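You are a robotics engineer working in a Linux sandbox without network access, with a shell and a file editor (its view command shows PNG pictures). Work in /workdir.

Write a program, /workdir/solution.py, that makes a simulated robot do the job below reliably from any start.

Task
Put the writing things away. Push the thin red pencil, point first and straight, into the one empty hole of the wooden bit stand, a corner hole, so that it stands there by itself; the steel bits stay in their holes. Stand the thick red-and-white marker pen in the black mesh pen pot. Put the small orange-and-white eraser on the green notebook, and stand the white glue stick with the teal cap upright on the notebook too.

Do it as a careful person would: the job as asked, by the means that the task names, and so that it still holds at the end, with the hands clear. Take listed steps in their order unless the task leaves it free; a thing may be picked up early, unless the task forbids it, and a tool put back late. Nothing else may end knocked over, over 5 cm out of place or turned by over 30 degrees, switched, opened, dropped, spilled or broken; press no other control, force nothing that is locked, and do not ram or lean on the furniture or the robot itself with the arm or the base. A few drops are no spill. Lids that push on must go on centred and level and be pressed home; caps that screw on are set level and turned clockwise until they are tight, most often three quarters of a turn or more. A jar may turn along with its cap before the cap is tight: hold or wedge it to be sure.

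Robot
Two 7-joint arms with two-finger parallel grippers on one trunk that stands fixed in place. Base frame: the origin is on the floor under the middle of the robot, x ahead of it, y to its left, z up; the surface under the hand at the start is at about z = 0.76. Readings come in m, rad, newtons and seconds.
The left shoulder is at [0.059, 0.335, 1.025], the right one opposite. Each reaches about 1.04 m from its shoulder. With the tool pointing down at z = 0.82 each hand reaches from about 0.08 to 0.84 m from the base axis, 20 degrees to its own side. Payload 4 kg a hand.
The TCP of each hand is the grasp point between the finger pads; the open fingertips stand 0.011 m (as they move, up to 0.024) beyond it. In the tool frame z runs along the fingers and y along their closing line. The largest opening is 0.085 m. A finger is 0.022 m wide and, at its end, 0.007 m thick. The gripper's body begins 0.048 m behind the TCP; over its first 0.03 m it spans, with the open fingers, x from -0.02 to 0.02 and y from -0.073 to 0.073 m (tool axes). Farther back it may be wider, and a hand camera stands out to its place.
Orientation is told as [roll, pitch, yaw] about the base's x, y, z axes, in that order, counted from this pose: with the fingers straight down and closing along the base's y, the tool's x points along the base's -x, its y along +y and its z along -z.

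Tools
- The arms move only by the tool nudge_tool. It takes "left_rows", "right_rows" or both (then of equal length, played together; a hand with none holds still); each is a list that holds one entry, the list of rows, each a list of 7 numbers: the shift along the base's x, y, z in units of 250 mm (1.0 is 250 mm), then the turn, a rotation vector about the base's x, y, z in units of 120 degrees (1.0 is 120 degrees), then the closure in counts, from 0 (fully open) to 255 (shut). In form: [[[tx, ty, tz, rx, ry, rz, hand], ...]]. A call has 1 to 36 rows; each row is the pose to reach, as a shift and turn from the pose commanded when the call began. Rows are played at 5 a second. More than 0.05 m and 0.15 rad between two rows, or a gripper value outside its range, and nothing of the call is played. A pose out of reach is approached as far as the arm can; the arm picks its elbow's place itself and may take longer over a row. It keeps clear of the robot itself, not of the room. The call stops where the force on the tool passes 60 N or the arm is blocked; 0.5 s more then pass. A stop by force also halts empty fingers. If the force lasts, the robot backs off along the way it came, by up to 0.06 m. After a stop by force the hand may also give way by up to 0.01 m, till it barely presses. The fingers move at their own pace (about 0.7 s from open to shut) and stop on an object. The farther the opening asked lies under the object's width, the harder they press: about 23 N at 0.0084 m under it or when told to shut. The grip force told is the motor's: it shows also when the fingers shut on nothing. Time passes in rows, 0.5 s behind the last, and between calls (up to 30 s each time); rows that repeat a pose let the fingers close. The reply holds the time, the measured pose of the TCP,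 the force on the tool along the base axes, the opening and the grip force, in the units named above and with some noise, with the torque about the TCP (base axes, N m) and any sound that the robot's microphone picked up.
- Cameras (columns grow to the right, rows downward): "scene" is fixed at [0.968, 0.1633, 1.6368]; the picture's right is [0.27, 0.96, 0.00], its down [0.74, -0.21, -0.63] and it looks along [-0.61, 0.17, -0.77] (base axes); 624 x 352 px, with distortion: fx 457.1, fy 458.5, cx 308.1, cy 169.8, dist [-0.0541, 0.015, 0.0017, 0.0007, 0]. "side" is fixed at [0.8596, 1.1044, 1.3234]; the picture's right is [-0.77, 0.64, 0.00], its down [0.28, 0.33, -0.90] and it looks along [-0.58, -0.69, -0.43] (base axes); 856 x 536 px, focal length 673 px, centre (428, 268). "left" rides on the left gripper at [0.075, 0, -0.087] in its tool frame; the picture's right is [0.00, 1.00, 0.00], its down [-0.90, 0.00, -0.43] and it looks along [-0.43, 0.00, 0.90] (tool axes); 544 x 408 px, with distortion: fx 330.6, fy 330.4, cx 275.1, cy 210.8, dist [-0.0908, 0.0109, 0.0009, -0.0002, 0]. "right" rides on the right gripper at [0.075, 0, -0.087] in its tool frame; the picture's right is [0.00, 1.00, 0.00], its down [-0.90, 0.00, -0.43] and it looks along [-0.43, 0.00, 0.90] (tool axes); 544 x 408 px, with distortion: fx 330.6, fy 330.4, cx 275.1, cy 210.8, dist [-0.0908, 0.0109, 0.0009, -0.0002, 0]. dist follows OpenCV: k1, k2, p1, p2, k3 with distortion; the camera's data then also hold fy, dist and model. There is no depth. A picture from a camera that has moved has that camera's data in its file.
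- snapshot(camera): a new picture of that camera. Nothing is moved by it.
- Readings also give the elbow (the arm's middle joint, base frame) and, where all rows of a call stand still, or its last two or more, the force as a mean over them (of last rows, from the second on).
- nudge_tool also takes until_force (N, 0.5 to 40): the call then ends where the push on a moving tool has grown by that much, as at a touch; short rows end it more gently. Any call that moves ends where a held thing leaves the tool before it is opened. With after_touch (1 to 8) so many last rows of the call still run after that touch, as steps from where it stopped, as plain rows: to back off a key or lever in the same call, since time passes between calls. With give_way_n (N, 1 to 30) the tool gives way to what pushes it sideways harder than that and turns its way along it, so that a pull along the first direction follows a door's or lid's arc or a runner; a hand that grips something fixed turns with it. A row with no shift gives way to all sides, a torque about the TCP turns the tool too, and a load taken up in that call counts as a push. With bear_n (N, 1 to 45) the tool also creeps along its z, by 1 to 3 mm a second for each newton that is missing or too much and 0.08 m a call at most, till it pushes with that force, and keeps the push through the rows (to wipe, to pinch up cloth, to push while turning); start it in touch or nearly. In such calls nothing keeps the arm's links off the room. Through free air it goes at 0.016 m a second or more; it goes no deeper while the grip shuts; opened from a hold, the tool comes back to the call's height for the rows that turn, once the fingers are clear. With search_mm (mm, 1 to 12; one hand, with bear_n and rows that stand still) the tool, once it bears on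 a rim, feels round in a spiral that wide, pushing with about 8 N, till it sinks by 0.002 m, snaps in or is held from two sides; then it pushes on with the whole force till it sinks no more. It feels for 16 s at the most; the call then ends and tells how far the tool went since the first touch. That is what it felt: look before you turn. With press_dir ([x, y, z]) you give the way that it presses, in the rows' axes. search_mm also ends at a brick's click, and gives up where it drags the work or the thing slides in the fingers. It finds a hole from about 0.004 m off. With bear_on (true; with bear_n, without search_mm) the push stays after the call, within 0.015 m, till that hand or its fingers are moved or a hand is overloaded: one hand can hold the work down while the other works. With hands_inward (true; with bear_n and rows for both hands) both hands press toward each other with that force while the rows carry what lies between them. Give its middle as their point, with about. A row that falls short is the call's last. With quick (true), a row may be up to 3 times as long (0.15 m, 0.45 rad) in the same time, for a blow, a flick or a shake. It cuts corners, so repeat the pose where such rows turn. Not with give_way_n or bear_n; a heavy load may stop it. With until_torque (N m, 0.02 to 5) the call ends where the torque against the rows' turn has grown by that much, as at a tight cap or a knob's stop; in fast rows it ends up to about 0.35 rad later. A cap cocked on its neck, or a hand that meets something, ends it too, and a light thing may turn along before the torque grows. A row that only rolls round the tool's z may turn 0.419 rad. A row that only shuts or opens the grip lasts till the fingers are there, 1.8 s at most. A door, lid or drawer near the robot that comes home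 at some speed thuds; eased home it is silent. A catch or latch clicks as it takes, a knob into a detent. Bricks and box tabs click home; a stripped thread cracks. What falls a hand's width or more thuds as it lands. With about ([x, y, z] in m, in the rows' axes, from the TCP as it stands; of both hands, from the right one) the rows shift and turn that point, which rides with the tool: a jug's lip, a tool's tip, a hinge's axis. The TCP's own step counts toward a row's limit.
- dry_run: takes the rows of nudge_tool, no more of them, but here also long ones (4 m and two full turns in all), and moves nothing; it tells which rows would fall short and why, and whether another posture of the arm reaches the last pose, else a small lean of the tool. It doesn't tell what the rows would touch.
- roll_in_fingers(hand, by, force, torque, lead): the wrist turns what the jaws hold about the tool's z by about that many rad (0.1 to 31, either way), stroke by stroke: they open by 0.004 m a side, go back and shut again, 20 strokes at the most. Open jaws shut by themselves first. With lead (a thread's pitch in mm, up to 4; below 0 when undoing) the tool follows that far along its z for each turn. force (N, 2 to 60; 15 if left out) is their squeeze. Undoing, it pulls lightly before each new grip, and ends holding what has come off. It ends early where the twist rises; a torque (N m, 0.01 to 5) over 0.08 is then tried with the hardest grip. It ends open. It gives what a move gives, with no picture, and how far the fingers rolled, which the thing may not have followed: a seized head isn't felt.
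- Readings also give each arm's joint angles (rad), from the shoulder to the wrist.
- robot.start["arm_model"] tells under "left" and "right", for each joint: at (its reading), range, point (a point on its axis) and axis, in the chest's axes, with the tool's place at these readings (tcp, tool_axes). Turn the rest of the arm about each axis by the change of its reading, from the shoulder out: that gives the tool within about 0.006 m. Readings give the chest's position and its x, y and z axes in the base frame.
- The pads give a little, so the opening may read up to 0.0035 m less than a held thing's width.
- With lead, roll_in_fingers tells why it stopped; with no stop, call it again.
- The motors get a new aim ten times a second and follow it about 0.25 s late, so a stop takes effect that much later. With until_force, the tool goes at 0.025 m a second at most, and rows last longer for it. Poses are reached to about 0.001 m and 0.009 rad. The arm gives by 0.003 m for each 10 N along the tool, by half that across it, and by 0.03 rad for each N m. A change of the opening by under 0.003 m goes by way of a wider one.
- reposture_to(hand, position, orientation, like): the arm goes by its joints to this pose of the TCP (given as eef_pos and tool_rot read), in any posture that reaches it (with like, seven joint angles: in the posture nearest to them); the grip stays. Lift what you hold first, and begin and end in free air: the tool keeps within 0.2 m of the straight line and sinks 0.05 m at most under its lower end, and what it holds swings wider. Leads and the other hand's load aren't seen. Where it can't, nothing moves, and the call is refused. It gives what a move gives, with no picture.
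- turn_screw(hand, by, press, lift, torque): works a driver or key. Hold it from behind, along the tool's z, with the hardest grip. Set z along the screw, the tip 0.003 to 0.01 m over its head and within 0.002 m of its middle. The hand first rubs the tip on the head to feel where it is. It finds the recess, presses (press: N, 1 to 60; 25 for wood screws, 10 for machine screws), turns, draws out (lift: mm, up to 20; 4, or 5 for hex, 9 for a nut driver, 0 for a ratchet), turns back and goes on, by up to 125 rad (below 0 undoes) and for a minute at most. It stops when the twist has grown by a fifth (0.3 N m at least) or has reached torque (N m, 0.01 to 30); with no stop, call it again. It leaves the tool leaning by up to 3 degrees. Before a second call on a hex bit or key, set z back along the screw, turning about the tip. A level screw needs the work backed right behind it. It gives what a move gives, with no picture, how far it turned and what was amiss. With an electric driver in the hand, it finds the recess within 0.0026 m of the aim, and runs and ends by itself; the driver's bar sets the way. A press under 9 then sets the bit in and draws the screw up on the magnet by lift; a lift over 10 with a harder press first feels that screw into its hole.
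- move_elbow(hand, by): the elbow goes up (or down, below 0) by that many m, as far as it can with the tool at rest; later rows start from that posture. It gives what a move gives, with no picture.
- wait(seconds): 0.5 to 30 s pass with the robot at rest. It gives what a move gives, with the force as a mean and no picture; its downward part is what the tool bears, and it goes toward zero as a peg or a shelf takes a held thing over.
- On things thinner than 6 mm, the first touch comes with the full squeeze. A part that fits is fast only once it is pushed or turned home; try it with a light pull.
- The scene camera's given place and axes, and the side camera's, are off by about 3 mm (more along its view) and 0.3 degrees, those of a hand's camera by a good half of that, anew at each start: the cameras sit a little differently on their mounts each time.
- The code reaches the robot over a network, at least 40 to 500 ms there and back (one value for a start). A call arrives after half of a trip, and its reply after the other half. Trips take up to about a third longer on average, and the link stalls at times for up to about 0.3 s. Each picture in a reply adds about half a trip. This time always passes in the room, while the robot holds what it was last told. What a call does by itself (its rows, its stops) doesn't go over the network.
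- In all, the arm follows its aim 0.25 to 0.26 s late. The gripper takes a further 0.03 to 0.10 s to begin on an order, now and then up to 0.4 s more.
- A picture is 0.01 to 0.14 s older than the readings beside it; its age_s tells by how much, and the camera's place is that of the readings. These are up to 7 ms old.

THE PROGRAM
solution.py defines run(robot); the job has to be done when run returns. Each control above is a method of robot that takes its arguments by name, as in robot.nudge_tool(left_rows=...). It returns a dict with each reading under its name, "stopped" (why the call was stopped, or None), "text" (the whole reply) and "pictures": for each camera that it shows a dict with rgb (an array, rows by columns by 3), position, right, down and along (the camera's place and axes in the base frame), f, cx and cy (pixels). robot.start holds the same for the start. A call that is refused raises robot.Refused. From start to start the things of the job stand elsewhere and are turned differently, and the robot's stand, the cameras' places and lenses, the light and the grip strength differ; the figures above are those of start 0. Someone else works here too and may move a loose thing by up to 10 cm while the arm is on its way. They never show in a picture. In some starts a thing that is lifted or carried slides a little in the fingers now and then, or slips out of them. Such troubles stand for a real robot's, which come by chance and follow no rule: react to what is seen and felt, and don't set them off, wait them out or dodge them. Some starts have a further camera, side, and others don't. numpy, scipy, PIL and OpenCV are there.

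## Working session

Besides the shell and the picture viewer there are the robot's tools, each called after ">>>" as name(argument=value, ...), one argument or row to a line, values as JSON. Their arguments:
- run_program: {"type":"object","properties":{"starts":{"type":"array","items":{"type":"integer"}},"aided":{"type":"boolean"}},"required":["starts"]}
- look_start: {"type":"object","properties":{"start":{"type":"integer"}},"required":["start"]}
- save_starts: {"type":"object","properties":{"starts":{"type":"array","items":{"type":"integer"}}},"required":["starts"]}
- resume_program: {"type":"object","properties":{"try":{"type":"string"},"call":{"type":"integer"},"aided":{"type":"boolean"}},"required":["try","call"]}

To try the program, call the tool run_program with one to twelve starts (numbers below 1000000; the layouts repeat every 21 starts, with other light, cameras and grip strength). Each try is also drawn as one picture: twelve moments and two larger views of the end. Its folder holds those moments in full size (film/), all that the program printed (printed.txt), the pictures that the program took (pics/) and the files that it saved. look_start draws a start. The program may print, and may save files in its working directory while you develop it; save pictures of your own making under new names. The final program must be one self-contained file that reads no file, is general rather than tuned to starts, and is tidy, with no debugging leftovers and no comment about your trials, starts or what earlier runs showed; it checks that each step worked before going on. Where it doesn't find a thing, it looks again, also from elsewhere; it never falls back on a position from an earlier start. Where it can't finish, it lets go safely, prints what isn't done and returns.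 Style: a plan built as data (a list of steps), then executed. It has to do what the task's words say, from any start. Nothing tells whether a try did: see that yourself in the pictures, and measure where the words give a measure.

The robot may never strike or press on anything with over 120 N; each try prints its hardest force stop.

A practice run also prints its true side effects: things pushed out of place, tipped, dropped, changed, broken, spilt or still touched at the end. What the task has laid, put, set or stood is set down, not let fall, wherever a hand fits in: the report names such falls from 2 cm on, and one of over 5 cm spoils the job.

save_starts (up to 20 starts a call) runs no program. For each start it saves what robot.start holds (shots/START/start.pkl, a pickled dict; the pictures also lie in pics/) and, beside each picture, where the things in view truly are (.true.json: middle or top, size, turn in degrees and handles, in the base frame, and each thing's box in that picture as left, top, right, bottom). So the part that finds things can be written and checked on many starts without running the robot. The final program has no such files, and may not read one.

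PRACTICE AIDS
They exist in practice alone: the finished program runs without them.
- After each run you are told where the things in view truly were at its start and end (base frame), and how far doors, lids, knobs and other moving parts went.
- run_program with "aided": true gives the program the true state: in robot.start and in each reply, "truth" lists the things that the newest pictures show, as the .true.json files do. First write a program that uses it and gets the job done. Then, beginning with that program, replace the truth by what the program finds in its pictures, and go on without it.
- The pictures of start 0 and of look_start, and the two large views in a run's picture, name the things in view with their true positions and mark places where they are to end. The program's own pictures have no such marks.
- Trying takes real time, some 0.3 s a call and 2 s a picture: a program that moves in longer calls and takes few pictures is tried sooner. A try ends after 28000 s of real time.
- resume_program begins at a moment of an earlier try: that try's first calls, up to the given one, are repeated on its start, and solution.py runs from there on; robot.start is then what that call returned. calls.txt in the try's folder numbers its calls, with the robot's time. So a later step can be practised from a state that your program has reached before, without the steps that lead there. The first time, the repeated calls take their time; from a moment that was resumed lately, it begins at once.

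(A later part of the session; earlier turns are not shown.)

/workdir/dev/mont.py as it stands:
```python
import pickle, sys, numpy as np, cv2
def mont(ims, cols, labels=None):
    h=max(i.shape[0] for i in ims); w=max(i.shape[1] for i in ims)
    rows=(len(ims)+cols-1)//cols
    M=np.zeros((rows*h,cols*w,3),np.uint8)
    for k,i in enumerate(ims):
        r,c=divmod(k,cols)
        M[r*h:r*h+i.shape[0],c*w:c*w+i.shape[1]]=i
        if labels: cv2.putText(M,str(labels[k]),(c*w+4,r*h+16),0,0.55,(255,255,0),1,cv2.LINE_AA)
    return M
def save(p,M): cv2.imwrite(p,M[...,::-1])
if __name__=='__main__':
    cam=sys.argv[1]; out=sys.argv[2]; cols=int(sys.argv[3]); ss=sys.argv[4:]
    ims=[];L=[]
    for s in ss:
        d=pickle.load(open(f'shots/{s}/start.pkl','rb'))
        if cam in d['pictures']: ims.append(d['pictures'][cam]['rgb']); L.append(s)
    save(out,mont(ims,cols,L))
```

View /workdir/view/m1.png

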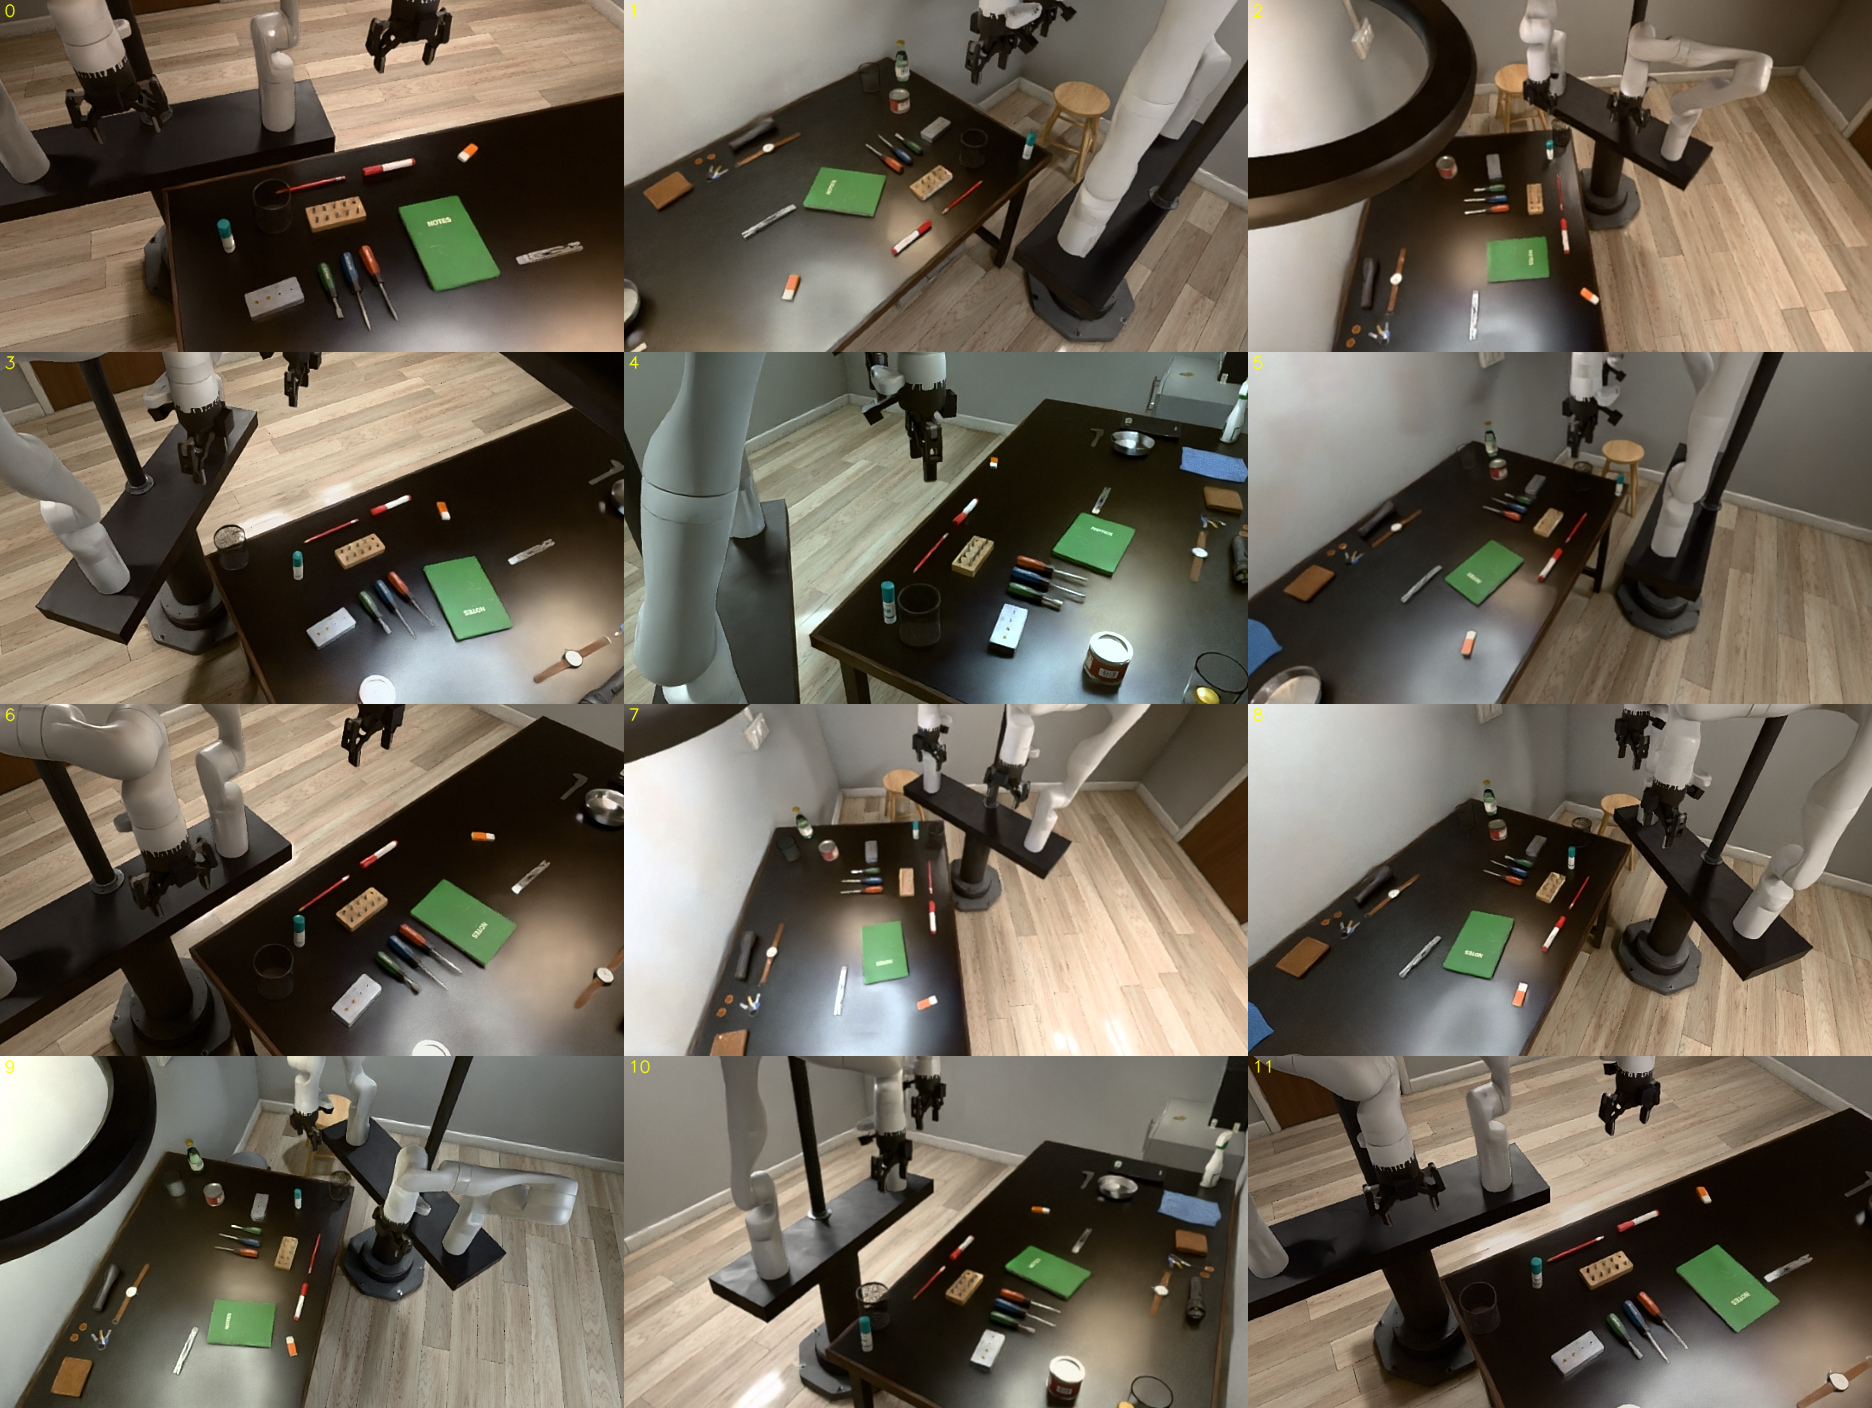

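View /workdir/view/m2.png

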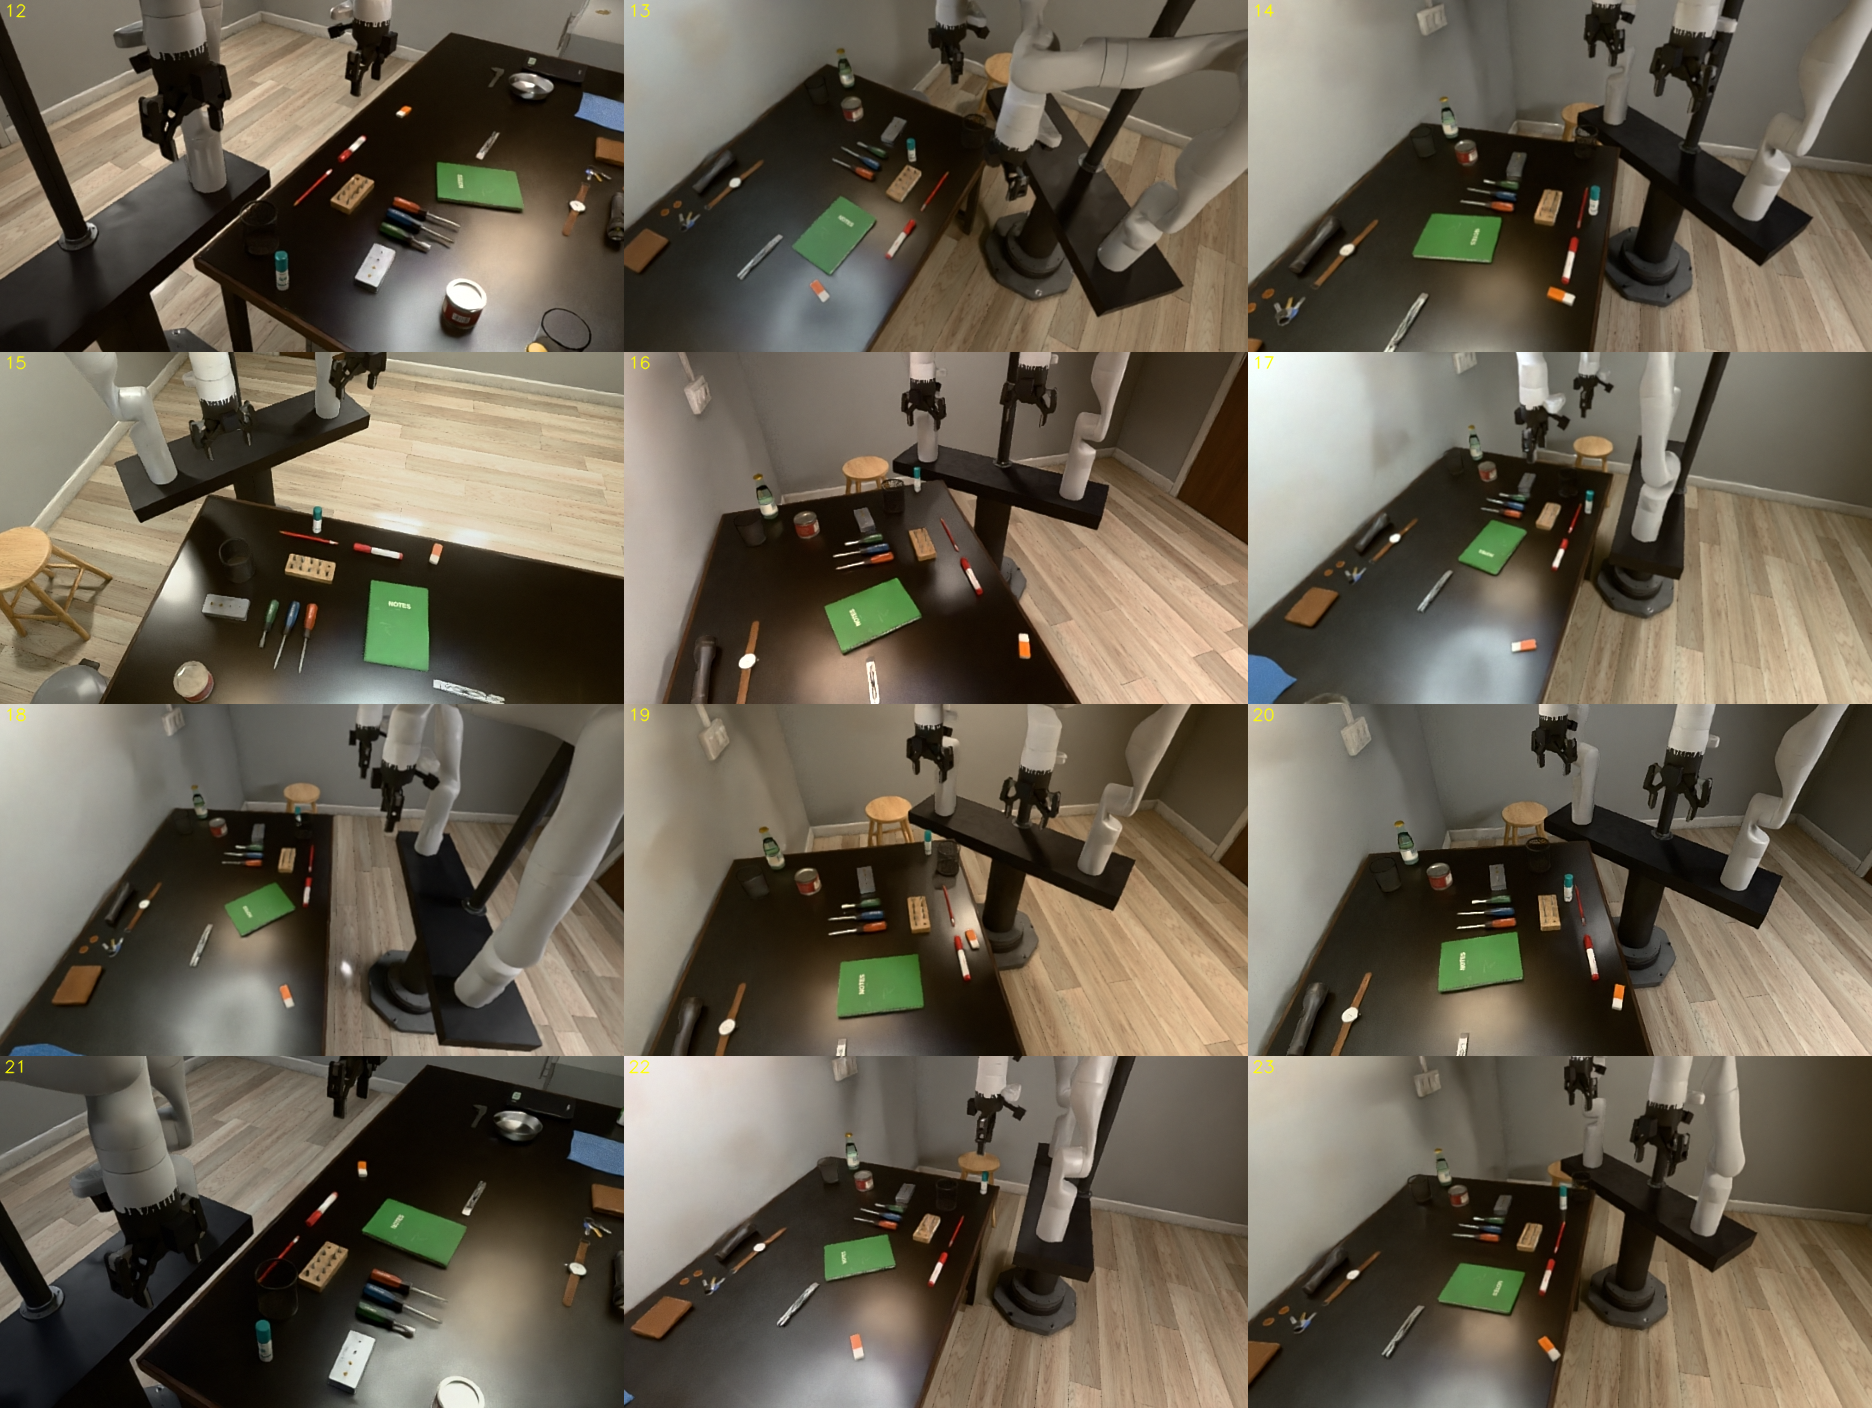

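```bash
cd /workdir; python3 dev/mont.py left view/m1.png 3 $(seq 0 8); python3 dev/mont.py right view/m2.png 3 $(seq 0 8)
```

```text
(no output)
```

View /workdir/view/m1.png

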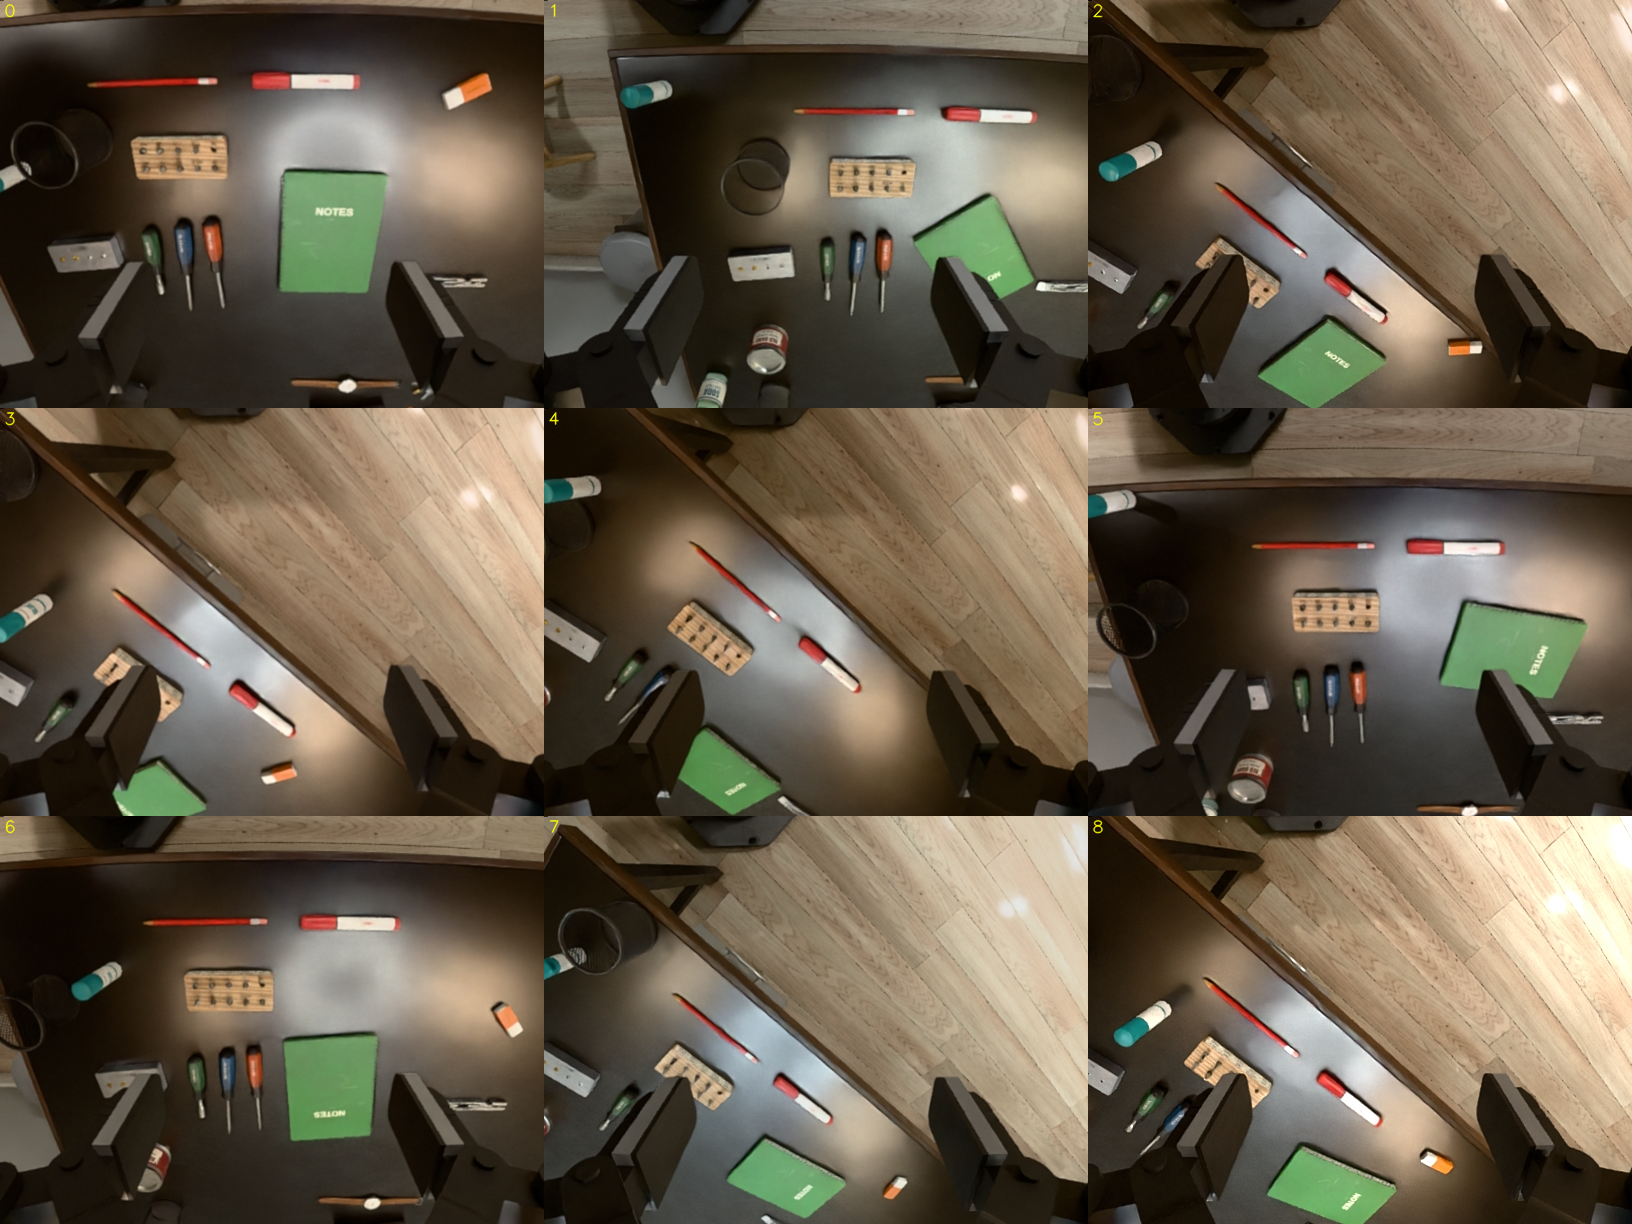

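View /workdir/view/m2.png

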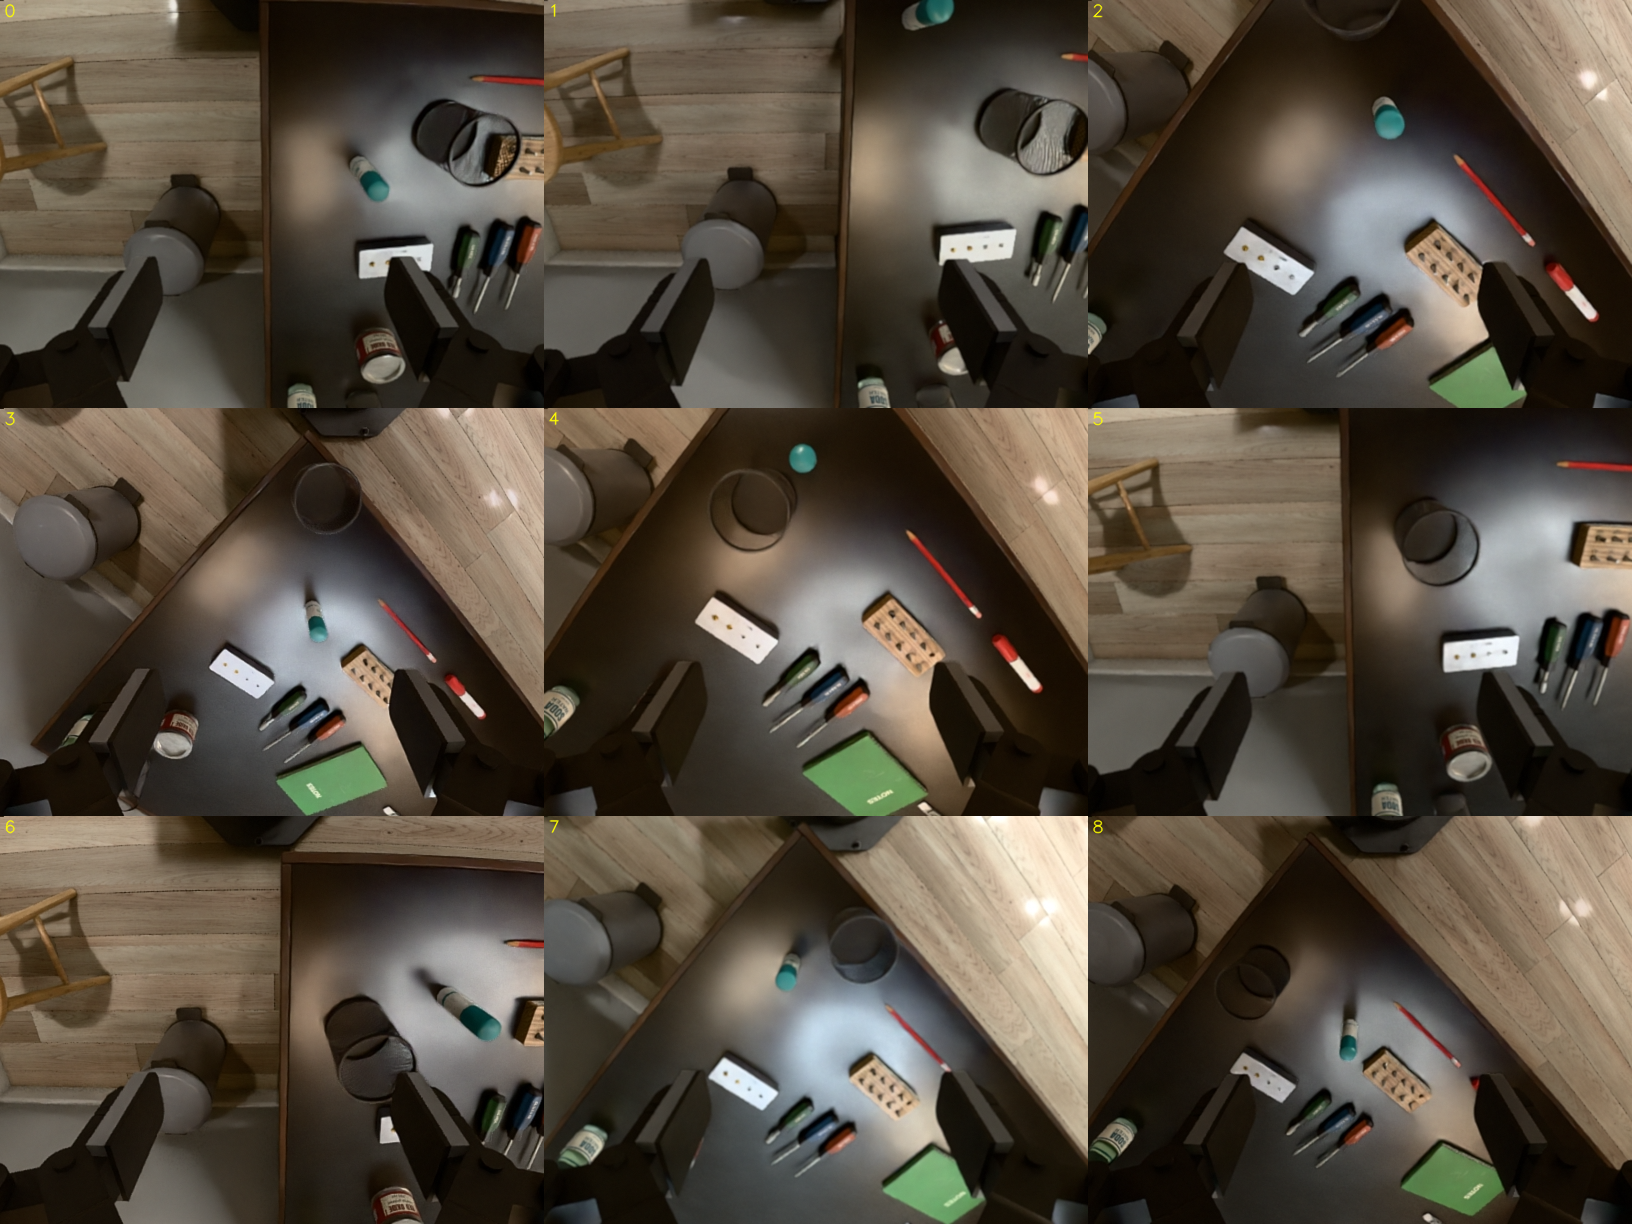

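```bash
cd /workdir; cat > dev/probe_base.py <<'E'
import numpy as np, time, cv2
from scipy.spatial.transform import Rotation as Rot, Slerp
R0=np.diag([-1.,1.,-1.])
def Rof(rpy): return Rot.from_euler('xyz',rpy).as_matrix()@R0
def rpy(R): return Rot.from_matrix(R@R0.T).as_euler('xyz').tolist()
def frame(z,x):
    z=np.array(z,float); z/=np.linalg.norm(z); x=np.array(x,float); x=x-z*(x@z); x/=np.linalg.norm(x)
    return np.column_stack([x,np.cross(z,x),z])
class B:
    def __init__(s,robot):
        s.r=robot; s.last=robot.start; s.g={'left':0,'right':0}
        s.cmd={h:s.pose(h) for h in s.g}
    def pose(s,h): return np.array(s.last[h+'_eef_pos']),Rof(s.last[h+'_tool_rot'])
    def rows(s,h,p,R,g=None,step=0.04,turn=0.12,hold=0):
        p0,Ra=s.cmd[h]; d=np.array(p)-p0; w=Rot.from_matrix(R@Ra.T).as_rotvec()
        n=max(1,int(np.ceil(max(np.linalg.norm(d)/step,np.linalg.norm(w)/turn))))
        g=s.g[h] if g is None else g
        return [[*(d*min(k,n)/n/0.25),*(w*min(k,n)/n/np.radians(120)),g] for k in range(1,n+1+hold)]
    def move(s,h,p,R=None,g=None,step=0.04,turn=0.12,hold=0,show=False,**kw):
        R=s.cmd[h][1] if R is None else R
        rows=[[float(v) for v in r] for r in s.rows(h,p,R,g,step,turn,hold)]
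        t=time.time()
        s.last=s.r.nudge_tool(**{h+'_rows':[rows]},**kw)
        if g is not None: s.g[h]=g
        s.cmd[h]=s.pose(h) if (s.last['stopped'] or kw) else (np.array(p,float),R)
        L=s.last
        if show: print(L['text'])
        print('move',h,len(rows),'t',L['time_s'],'pos',L[h+'_eef_pos'],'err',np.round((s.pose(h)[0]-p)*1000,1),'F',L[h+'_force'],'T',L[h+'_torque'],'w',L[h+'_width'],L[h+'_finger_force'],'stop',L['stopped'],list(L.get('pictures',{})))
        return L
    def repost(s,h,p,R,**kw):
        s.last=s.r.reposture_to(hand=h,position=[float(v) for v in p],orientation=rpy(R),**kw); s.cmd[h]=s.pose(h)
        L=s.last
        print('repost',h,'t',L['time_s'],'err',np.round((s.pose(h)[0]-p)*1000,1),np.round(Rot.from_matrix(s.pose(h)[1]@R.T).as_rotvec(),4),L[h+'_joint angles'],L['stopped'])
        return L
    def snap(s,c):
        r=s.r.snapshot(camera=c); return r
E
cat dev/probe_base.py > solution.py; cat >> solution.py <<'E'
def run(robot):
    b=B(robot)
    print([m for m in dir(robot) if not m.startswith('_')])
    print({k:v for k,v in robot.start.items() if k=='truth'})
    L=b.move('left',[0.40,0.42,1.0],show=True); print(L.keys())
    r=b.snap('left'); print(r.keys(), r['text'])
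    rows=[[0,0,0,0,0,0,0],[2.5,0,0,0,0,0,0]]
    r=robot.dry_run(left_rows=[rows]); print(r)
    r=robot.dry_run(left_rows=[[[0.1,0,0,0,0,0,0]]]); print(r)
    b.move('left',[0.44,0.39,0.86]); b.snap('left')
    b.move('left',[0.36,0.33,0.86]); b.snap('left')
    b.move('left',[0.40,0.35,1.05]);
    # hand seen from the other hand
    L=b.repost('right',[0.40,0.05,1.12],frame([0,1,0.43],[0,0,1])); print(L['text'])
    b.snap('right')
    for g in (0,60,120,180,220,255):
        b.move('left',b.cmd['left'][0],g=g,hold=2); b.snap('right')
    b.move('left',b.cmd['left'][0],R=frame([0,0,-1],[0,-1,0]),g=0); b.snap('right')
    for g in (120,220,255):
        b.move('left',b.cmd['left'][0],g=g,hold=2); b.snap('right'); b.snap('left')
E
```

```text
(no output)
```

>>> run_program(
  starts=[0],
  aided=true,
)

```text
start 0: the program crashed; ended at 6 s after 10 calls; force stops 0; side effects: none; picture: runs/003_start0/film.png
truly, at the start (base frame, m): pencil middle [0.32, 0.35, 0.764], turned -90.0 degrees; stand hole for the size eight star bit top [0.407, 0.428, 0.77], turned -90.0 degrees; marker pen middle [0.32, 0.55, 0.769], turned -90.0 degrees; pen pot middle [0.39, 0.243, 0.809], turned 107.0 degrees; eraser middle [0.33, 0.765, 0.766], turned -62.0 degrees; notebook middle [0.55, 0.592, 0.766], turned 88.0 degrees; glue stick middle [0.436, 0.132, 0.808], turned 0.0 degrees; two millimetre hex bit middle [0.433, 0.428, 0.783], turned 0.0 degrees; size ten star bit middle [0.407, 0.404, 0.783], turned 0.0 degrees; two and a half millimetre hex bit middle [0.433, 0.404, 0.783], turned 0.0 degrees; size fifteen star bit middle [0.407, 0.38, 0.783], turned 0.0 degrees; three millimetre hex bit middle [0.433, 0.38, 0.783], turned 0.0 degrees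; size twenty star bit middle [0.407, 0.356, 0.783], turned 0.0 degrees; bit stand middle [0.42, 0.38, 0.769], turned -90.0 degrees; four millimetre hex bit middle [0.433, 0.356, 0.783], turned 0.0 degrees; small cross bit middle [0.407, 0.332, 0.783], turned 0.0 degrees
truly, at the end (base frame, m): pencil middle [0.32, 0.35, 0.764], turned -90.0 degrees; stand hole for the size eight star bit top [0.407, 0.428, 0.77], turned -90.0 degrees; marker pen middle [0.32, 0.55, 0.769], turned -90.0 degrees; pen pot middle [0.39, 0.243, 0.809], turned 107.0 degrees; eraser middle [0.33, 0.765, 0.766], turned -62.0 degrees; notebook middle [0.55, 0.592, 0.766], turned 88.0 degrees; glue stick middle [0.436, 0.132, 0.808], turned 0.0 degrees; size twenty star bit middle [0.407, 0.356, 0.783], turned 0.0 degrees; small cross bit middle [0.407, 0.332, 0.783], turned 0.0 degrees; four millimetre hex bit middle [0.433, 0.356, 0.783], turned 0.0 degrees; size fifteen star bit middle [0.407, 0.38, 0.783], turned 0.0 degrees; narrow flat bit middle [0.433, 0.332, 0.783], turned 0.0 degrees; three millimetre hex bit middle [0.433, 0.38, 0.783], turned 0.0 degrees; size ten star bit middle [0.407, 0.404, 0.783], turned 0.0 degrees; two and a half millimetre hex bit middle [0.433, 0.404, 0.783], turned 0.0 degrees; bit stand middle [0.42, 0.38, 0.769], turned -90.0 degrees
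0.795]}, {'name': 'two millimetre hex bit', 'centre': [0.433, 0.428, 0.783], 'size': [0.025, 0.007, 0.006], 'yaw': 0.0, 'tilt': 90, 'foot_top_z': [0.77, 0.795]}, {'name': 'two and a half millimetre hex bit', 'centre': [0.433, 0.404, 0.783], 'size': [0.025, 0.007, 0.006], 'yaw': 0.0, 'tilt': 90, 'foot_top_z': [0.77, 0.795]}, {'name': 'size fifteen star bit', 'centre': [0.407, 0.38, 0.783], 'size': [0.025, 0.007, 0.006], 'yaw': 0.0, 'tilt': 90, 'foot_top_z': [0.77, 0.795]}, {'name': 'three millimetre hex bit', 'centre': [0.433, 0.38, 0.783], 'size': [0.025, 0.007, 0.006], 'yaw': 0.0, 'tilt': 90, 'foot_top_z': [0.77, 0.795]}, {'name': 'size twenty star bit', 'centre': [0.407, 0.356, 0.783], 'size': [0.025, 0.007, 0.006], 'yaw': 0.0, 'tilt': 90, 'foot_top_z': [0.77, 0.795]}, {'name': 'four millimetre hex bit', 'centre': [0.433, 0.356, 0.783], 'size': [0.025, 0.007, 0.006], 'yaw': 0.0, 'tilt': 90, 'foot_top_z': [0.77, 0.795]}, {'name': 'bit stand', 'centre': [0.42, 0.38, 0.769], 'size': [0.128, 0.056, 0.019], 'yaw': -90.0, 'tilt': 0, 'foot_top_z': [0.76, 0.779]}, {'name': 'small cross bit', 'centre': [0.407, 0.332, 0.783], 'size': [0.025, 0.007, 0.006], 'yaw': 0.0, 'tilt': 90, 'foot_top_z': [0.77, 0.795]}], 'pictures': {}}
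move left 4 t 3.1 pos [0.4397, 0.3901, 0.8597] err [-0.3  0.1 -0.3] F [0.2, -1.4, 0.5] T [0.03, 0.0, -0.02] w 0.0852 0.2 stop None []
move left 3 t 4.4 pos [0.3585, 0.3298, 0.8589] err [-1.5 -0.2 -1.1] F [-0.7, -0.5, 0.2] T [0.02, -0.02, -0.02] w 0.0852 0.0 stop None []
move left 5 t 6.1 pos [0.3965, 0.3501, 1.0483] err [-3.5  0.1 -1.7] F [-0.5, 0.2, -0.4] T [0.01, 0.0, 0.03] w 0.0852 0.0 stop None []
Traceback (most recent call last):
  File "solution.py", line 50, in run
    L=b.repost('right',[0.40,0.05,1.12],frame([0,1,0.43],[0,0,1])); print(L['text'])
  File "solution.py", line 31, in repost
    s.last=s.r.reposture_to(hand=h,position=[float(v) for v in p],orientation=rpy(R),**kw); s.cmd[h]=s.pose(h)
           ~~~~~~~~~~~~~~~~^^^^^^^^^^^^^^^^^^^^^^^^^^^^^^^^^^^^^^^^^^^^^^^^^^^^^^^^^^^^^^^
Refused: it found no way there; nothing moved
```

```bash
cd /workdir; R=runs/003_start0; ls -R $R; cut -c1-700 $R/printed.txt | head -70; cat $R/calls.txt | cut -c1-200; python3 - <<'E'
import sys,glob,cv2; sys.path.insert(0,'dev')
from mont import *
f=sorted(glob.glob('runs/003_start0/pics/*left.png'))
save('view/m1.png',mont([cv2.imread(x)[...,::-1] for x in f[-3:]],3))
E
```

```text
runs/003_start0:
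calls.txt
film
film.png
pics
printed.txt
solution.py

runs/003_start0/film:
00_0s.png
01_0s.png
02_0s.png
03_6s.png
04_6s.png
05_6s.png
06_6s.png
07_6s.png
08_6s.png
09_6s.png
10_6s.png
11_6s.png

runs/003_start0/pics:
000_left.json
000_left.png
000_right.json
000_right.png
000_scene.json
000_scene.png
000_side.json
000_side.png
002_left.json
002_left.png
006_left.json
006_left.png
008_left.json
008_left.png
['Refused', 'start']
{'truth': [{'name': 'pencil', 'centre': [0.32, 0.35, 0.764], 'size': [0.172, 0.008, 0.008], 'yaw': -90.0, 'tilt': 0, 'foot_top_z': [0.76, 0.768]}, {'name': 'stand hole for the size eight star bit', 'top': [0.407, 0.428, 0.77], 'size': [0.008, 0.008], 'yaw': -90.0}, {'name': 'marker pen', 'centre': [0.32, 0.55, 0.769], 'size': [0.135, 0.02, 0.018], 'yaw': -90.0, 'tilt': 0, 'foot_top_z': [0.76, 0.778]}, {'name': 'pen pot', 'centre': [0.39, 0.243, 0.809], 'size': [0.08, 0.08, 0.098], 'yaw': 107.0, 'tilt': 0, 'foot_top_z': [0.76, 0.858]}, {'name': 'eraser', 'centre': [0.33, 0.765, 0.766], 'size': [0.062, 0.022, 0.012], 'yaw': -62.0, 'tilt': 0, 'foot_top_z': [0.76, 0.772]}, {'name': 'notebook', '
time_s: 1.4
left_eef_pos: [0.4, 0.419, 0.9998]
left_tool_rot: [0.002, 0.004, 0.0]
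left_force: [-0.1, -1.2, 0.8]
left_torque: [0.03, -0.05, -0.03]
left_width: 0.0852
left_finger_force: 0.1
left_joint angles: [0.028, 0.157, 0.332, 1.852, -0.052, 1.145, -2.819]
left_elbow: [0.1306, 0.3358, 1.4438]
right_eef_pos: [0.3757, 0.0172, 1.0987]
right_tool_rot: [0.0, 0.0, 0.0]
right_force: [-0.4, 0.1, -0.3]
right_torque: [0.02, 0.0, 0.01]
right_width: 0.0851
right_finger_force: 0.0
right_joint angles: [0.899, 0.375, 0.108, 1.22, -0.04, 1.546, 2.346]
right_elbow: [0.1609, -0.2104, 1.4165]
left joints allow a turn about the tool's z of: [6.109, -0.175]
chest position: [0.0, -0.0001, 1.0245]
chest axes: [[1.0, 0.0, 0.0], [0.0, 1.0, 0.0], [0.0, 0.0, 1.0]]
move left 4 t 1.4 pos [0.4, 0.419, 0.9998] err [ 0.  -1.  -0.2] F [-0.1, -1.2, 0.8] T [0.03, -0.05, -0.03] w 0.0852 0.1 stop None []
dict_keys(['stopped', 'text', 'time_s', 'left_eef_pos', 'left_tool_rot', 'left_force', 'left_torque', 'left_width', 'left_finger_force', 'left_joint angles', 'left_elbow', 'right_eef_pos', 'right_tool_rot', 'right_force', 'right_torque', 'right_width', 'right_finger_force', 'right_joint angles', 'right_elbow', "left joints allow a turn about the tool's z of", 'chest position', 'chest axes', 'truth', 'pictures'])
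dict_keys(['stopped', 'text', 'taken', 'truth', 'pictures']) taken
{'stopped': None, 'text': 'left hand would fall short: row 2 (row 2: joint 4 at its end (1 is at the shoulder); short by 0.292 m and 0.0 rad; no clear posture reaches the last pose from here)', 'left hand would fall short': 'row 2 (row 2: joint 4 at its end (1 is at the shoulder); short by 0.292 m and 0.0 rad; no clear posture reaches the last pose from here)', 'truth': [{'name': 'pencil', 'centre': [0.32, 0.35, 0.764], 'size': [0.172, 0.008, 0.008], 'yaw': -90.0, 'tilt': 0, 'foot_top_z': [0.76, 0.768]}, {'name': 'stand hole for the size eight star bit', 'top': [0.407, 0.428, 0.77], 'size': [0.008, 0.008], 'yaw': -90.0}, {'name': 'marker pen', 'centre': [0.32, 0.55, 0.769], 'size': [0.135, 0
{'stopped': None, 'text': 'every row is in reach', 'every row is in reach': '', 'truth': [{'name': 'pencil', 'centre': [0.32, 0.35, 0.764], 'size': [0.172, 0.008, 0.008], 'yaw': -90.0, 'tilt': 0, 'foot_top_z': [0.76, 0.768]}, {'name': 'stand hole for the size eight star bit', 'top': [0.407, 0.428, 0.77], 'size': [0.008, 0.008], 'yaw': -90.0}, {'name': 'marker pen', 'centre': [0.32, 0.55, 0.769], 'size': [0.135, 0.02, 0.018], 'yaw': -90.0, 'tilt': 0, 'foot_top_z': [0.76, 0.778]}, {'name': 'pen pot', 'centre': [0.39, 0.243, 0.809], 'size': [0.08, 0.08, 0.098], 'yaw': 107.0, 'tilt': 0, 'foot_top_z': [0.76, 0.858]}, {'name': 'eraser', 'centre': [0.33, 0.765, 0.766], 'size': [0.062, 0.022, 0.012]
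move left 4 t 3.1 pos [0.4397, 0.3901, 0.8597] err [-0.3  0.1 -0.3] F [0.2, -1.4, 0.5] T [0.03, 0.0, -0.02] w 0.0852 0.2 stop None []
move left 3 t 4.4 pos [0.3585, 0.3298, 0.8589] err [-1.5 -0.2 -1.1] F [-0.7, -0.5, 0.2] T [0.02, -0.02, -0.02] w 0.0852 0.0 stop None []
move left 5 t 6.1 pos [0.3965, 0.3501, 1.0483] err [-3.5  0.1 -1.7] F [-0.5, 0.2, -0.4] T [0.01, 0.0, 0.03] w 0.0852 0.0 stop None []
Traceback (most recent call last):
  File "solution.py", line 50, in run
    L=b.repost('right',[0.40,0.05,1.12],frame([0,1,0.43],[0,0,1])); print(L['text'])
  File "solution.py", line 31, in repost
    s.last=s.r.reposture_to(hand=h,position=[float(v) for v in p],orientation=rpy(R),**kw); s.cmd[h]=s.pose(h)
           ~~~~~~~~~~~~~~~~^^^^^^^^^^^^^^^^^^^^^^^^^^^^^^^^^^^^^^^^^^^^^^^^^^^^^^^^^^^^^^^
Refused: it found no way there; nothing moved
1 1.4 s nudge_tool
2 1.5 s snapshot
3 1.6 s dry_run
4 1.7 s dry_run
5 3.1 s nudge_tool
6 3.1 s snapshot
7 4.4 s nudge_tool
8 4.4 s snapshot
9 6.1 s nudge_tool
```

View /workdir/view/m1.png

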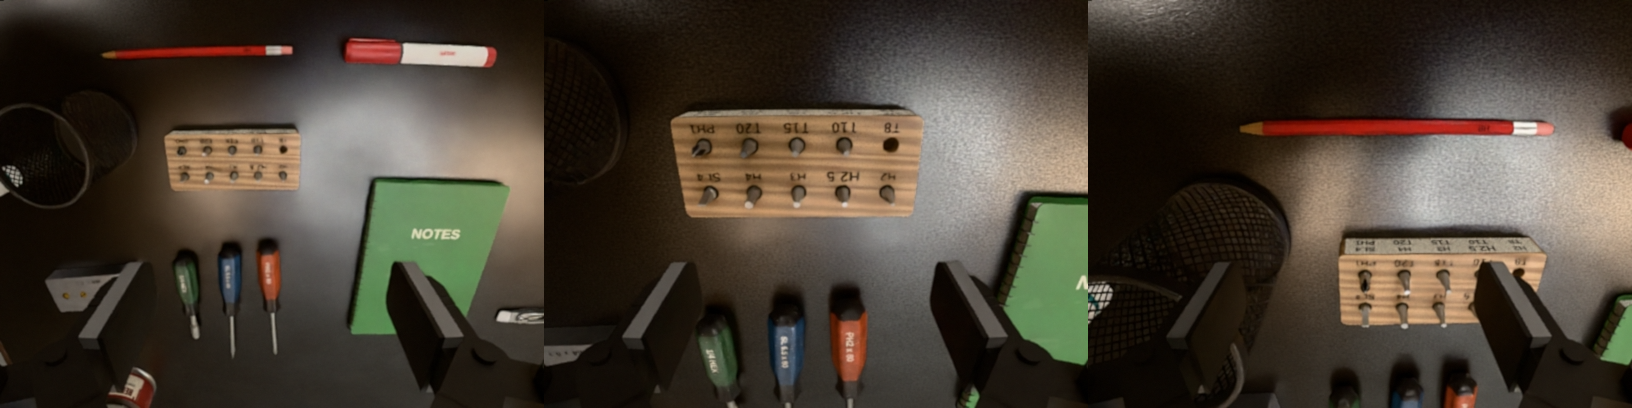

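```bash
cd /workdir; cat > dev/kin0.py <<'E'
import pickle, numpy as np
from scipy.spatial.transform import Rotation as Rot
np.set_printoptions(precision=4,suppress=True)
d=pickle.load(open('shots/0/start.pkl','rb'))
for h in ('left','right'):
    m=d['arm_model'][h]
    P=np.array(m['point']);A=np.array(m['axis']);tcp=np.array(m['tcp']);T=np.array(m['tool_axes']).T
    for i in range(6,-1,-1):
        R=Rot.from_rotvec(-m['at'][i]*A[i]/np.linalg.norm(A[i])).as_matrix()
        P[i+1:]=(P[i+1:]-P[i])@R.T+P[i];A[i+1:]=A[i+1:]@R.T;tcp=R@(tcp-P[i])+P[i];T=R@T
    print(h);print(np.hstack([P,A]));print(tcp);print(T)
E
python3 dev/kin0.py
cat dev/probe_base.py > solution.py; cat >> solution.py <<'E'
def tool(a,t):
    return Rot.from_euler('ZY',[np.radians(a),-np.radians(t)]).as_matrix()@np.diag([1.,-1,-1])
def run(robot):
    b=B(robot)
    b.move('left',[0.45,0.35,1.02],tool(180,0),hold=2)
    b.move('right',[0.45,0.05,1.13],tool(90,0))
    b.move('right',[0.45,0.10,1.08],tool(90,75),hold=3)
    print(b.last['text'])
    for g in (0,120,180,220,255):
        b.move('left',b.cmd['left'][0],g=g,hold=4)
        if g in (0,180,255): b.snap('right')
    b.move('left',b.cmd['left'][0],R=tool(90,0),g=0,hold=2); b.snap('right')
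    for g in (180,255):
        b.move('left',b.cmd['left'][0],g=g,hold=4); b.snap('right')
    b.move('right',[0.40,-0.2,1.13],tool(90,0))
    for g in (0,60,120,160,200,230,255):
        b.move('left',[0.40,0.66,0.81],tool(90,0),g=g,hold=4)
        b.move('left',[0.40,0.66,0.76],until_force=3,step=0.005)
        b.last=robot.wait(seconds=0.5); print('   ',b.last['left_eef_pos'],b.last['left_force'],b.last['left_width'])
    print(b.last['text'])
    for t in (15,30,45,60):
        b.move('left',[0.40,0.70,0.81],tool(90,t),g=200,hold=2)
        b.move('left',[0.40,0.70,0.76],until_force=3,step=0.005)
        b.last=robot.wait(seconds=0.5); print('   ',t,b.last['left_eef_pos'],b.last['left_force'],b.last['left_joint angles'],b.last['left_elbow'])
    b.move('left',[0.40,0.70,0.9])
E
```

```text
left
[[ 0.06    0.33   -0.1284  0.      0.     -1.    ]
 [ 0.06    0.3353  0.     -0.      1.      0.    ]
 [ 0.06    0.3417  0.2104  0.      0.      1.    ]
 [ 0.06    0.3353  0.4208  0.      1.      0.0001]
 [ 0.0601  0.3289  0.6293  0.0002 -0.0001  1.    ]
 [ 0.06    0.3287  0.7352  0.0002  1.      0.0001]
 [ 0.0601  0.3286  0.9027  0.0001 -0.      1.    ]]
[0.0601 0.3286 1.0447]
[[-1.     -0.0002  0.0001]
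 [ 0.0002 -1.     -0.    ]
 [ 0.0001 -0.      1.    ]]
right
[[ 0.06   -0.33   -0.1284  0.      0.      1.    ]
 [ 0.06   -0.3353  0.      0.      1.      0.    ]
 [ 0.06   -0.3418  0.2104 -0.     -0.     -0.9999]
 [ 0.06   -0.3354  0.4207  0.      1.      0.    ]
 [ 0.0599 -0.329   0.6292 -0.     -0.     -1.    ]
 [ 0.06   -0.3288  0.7351  0.0001  1.     -0.    ]
 [ 0.06   -0.3287  0.9025 -0.      0.     -1.    ]]
[ 0.06   -0.3287  1.0446]
[[-1. -0.  0.]
 [ 0. -1. -0.]
 [ 0. -0.  1.]]
```

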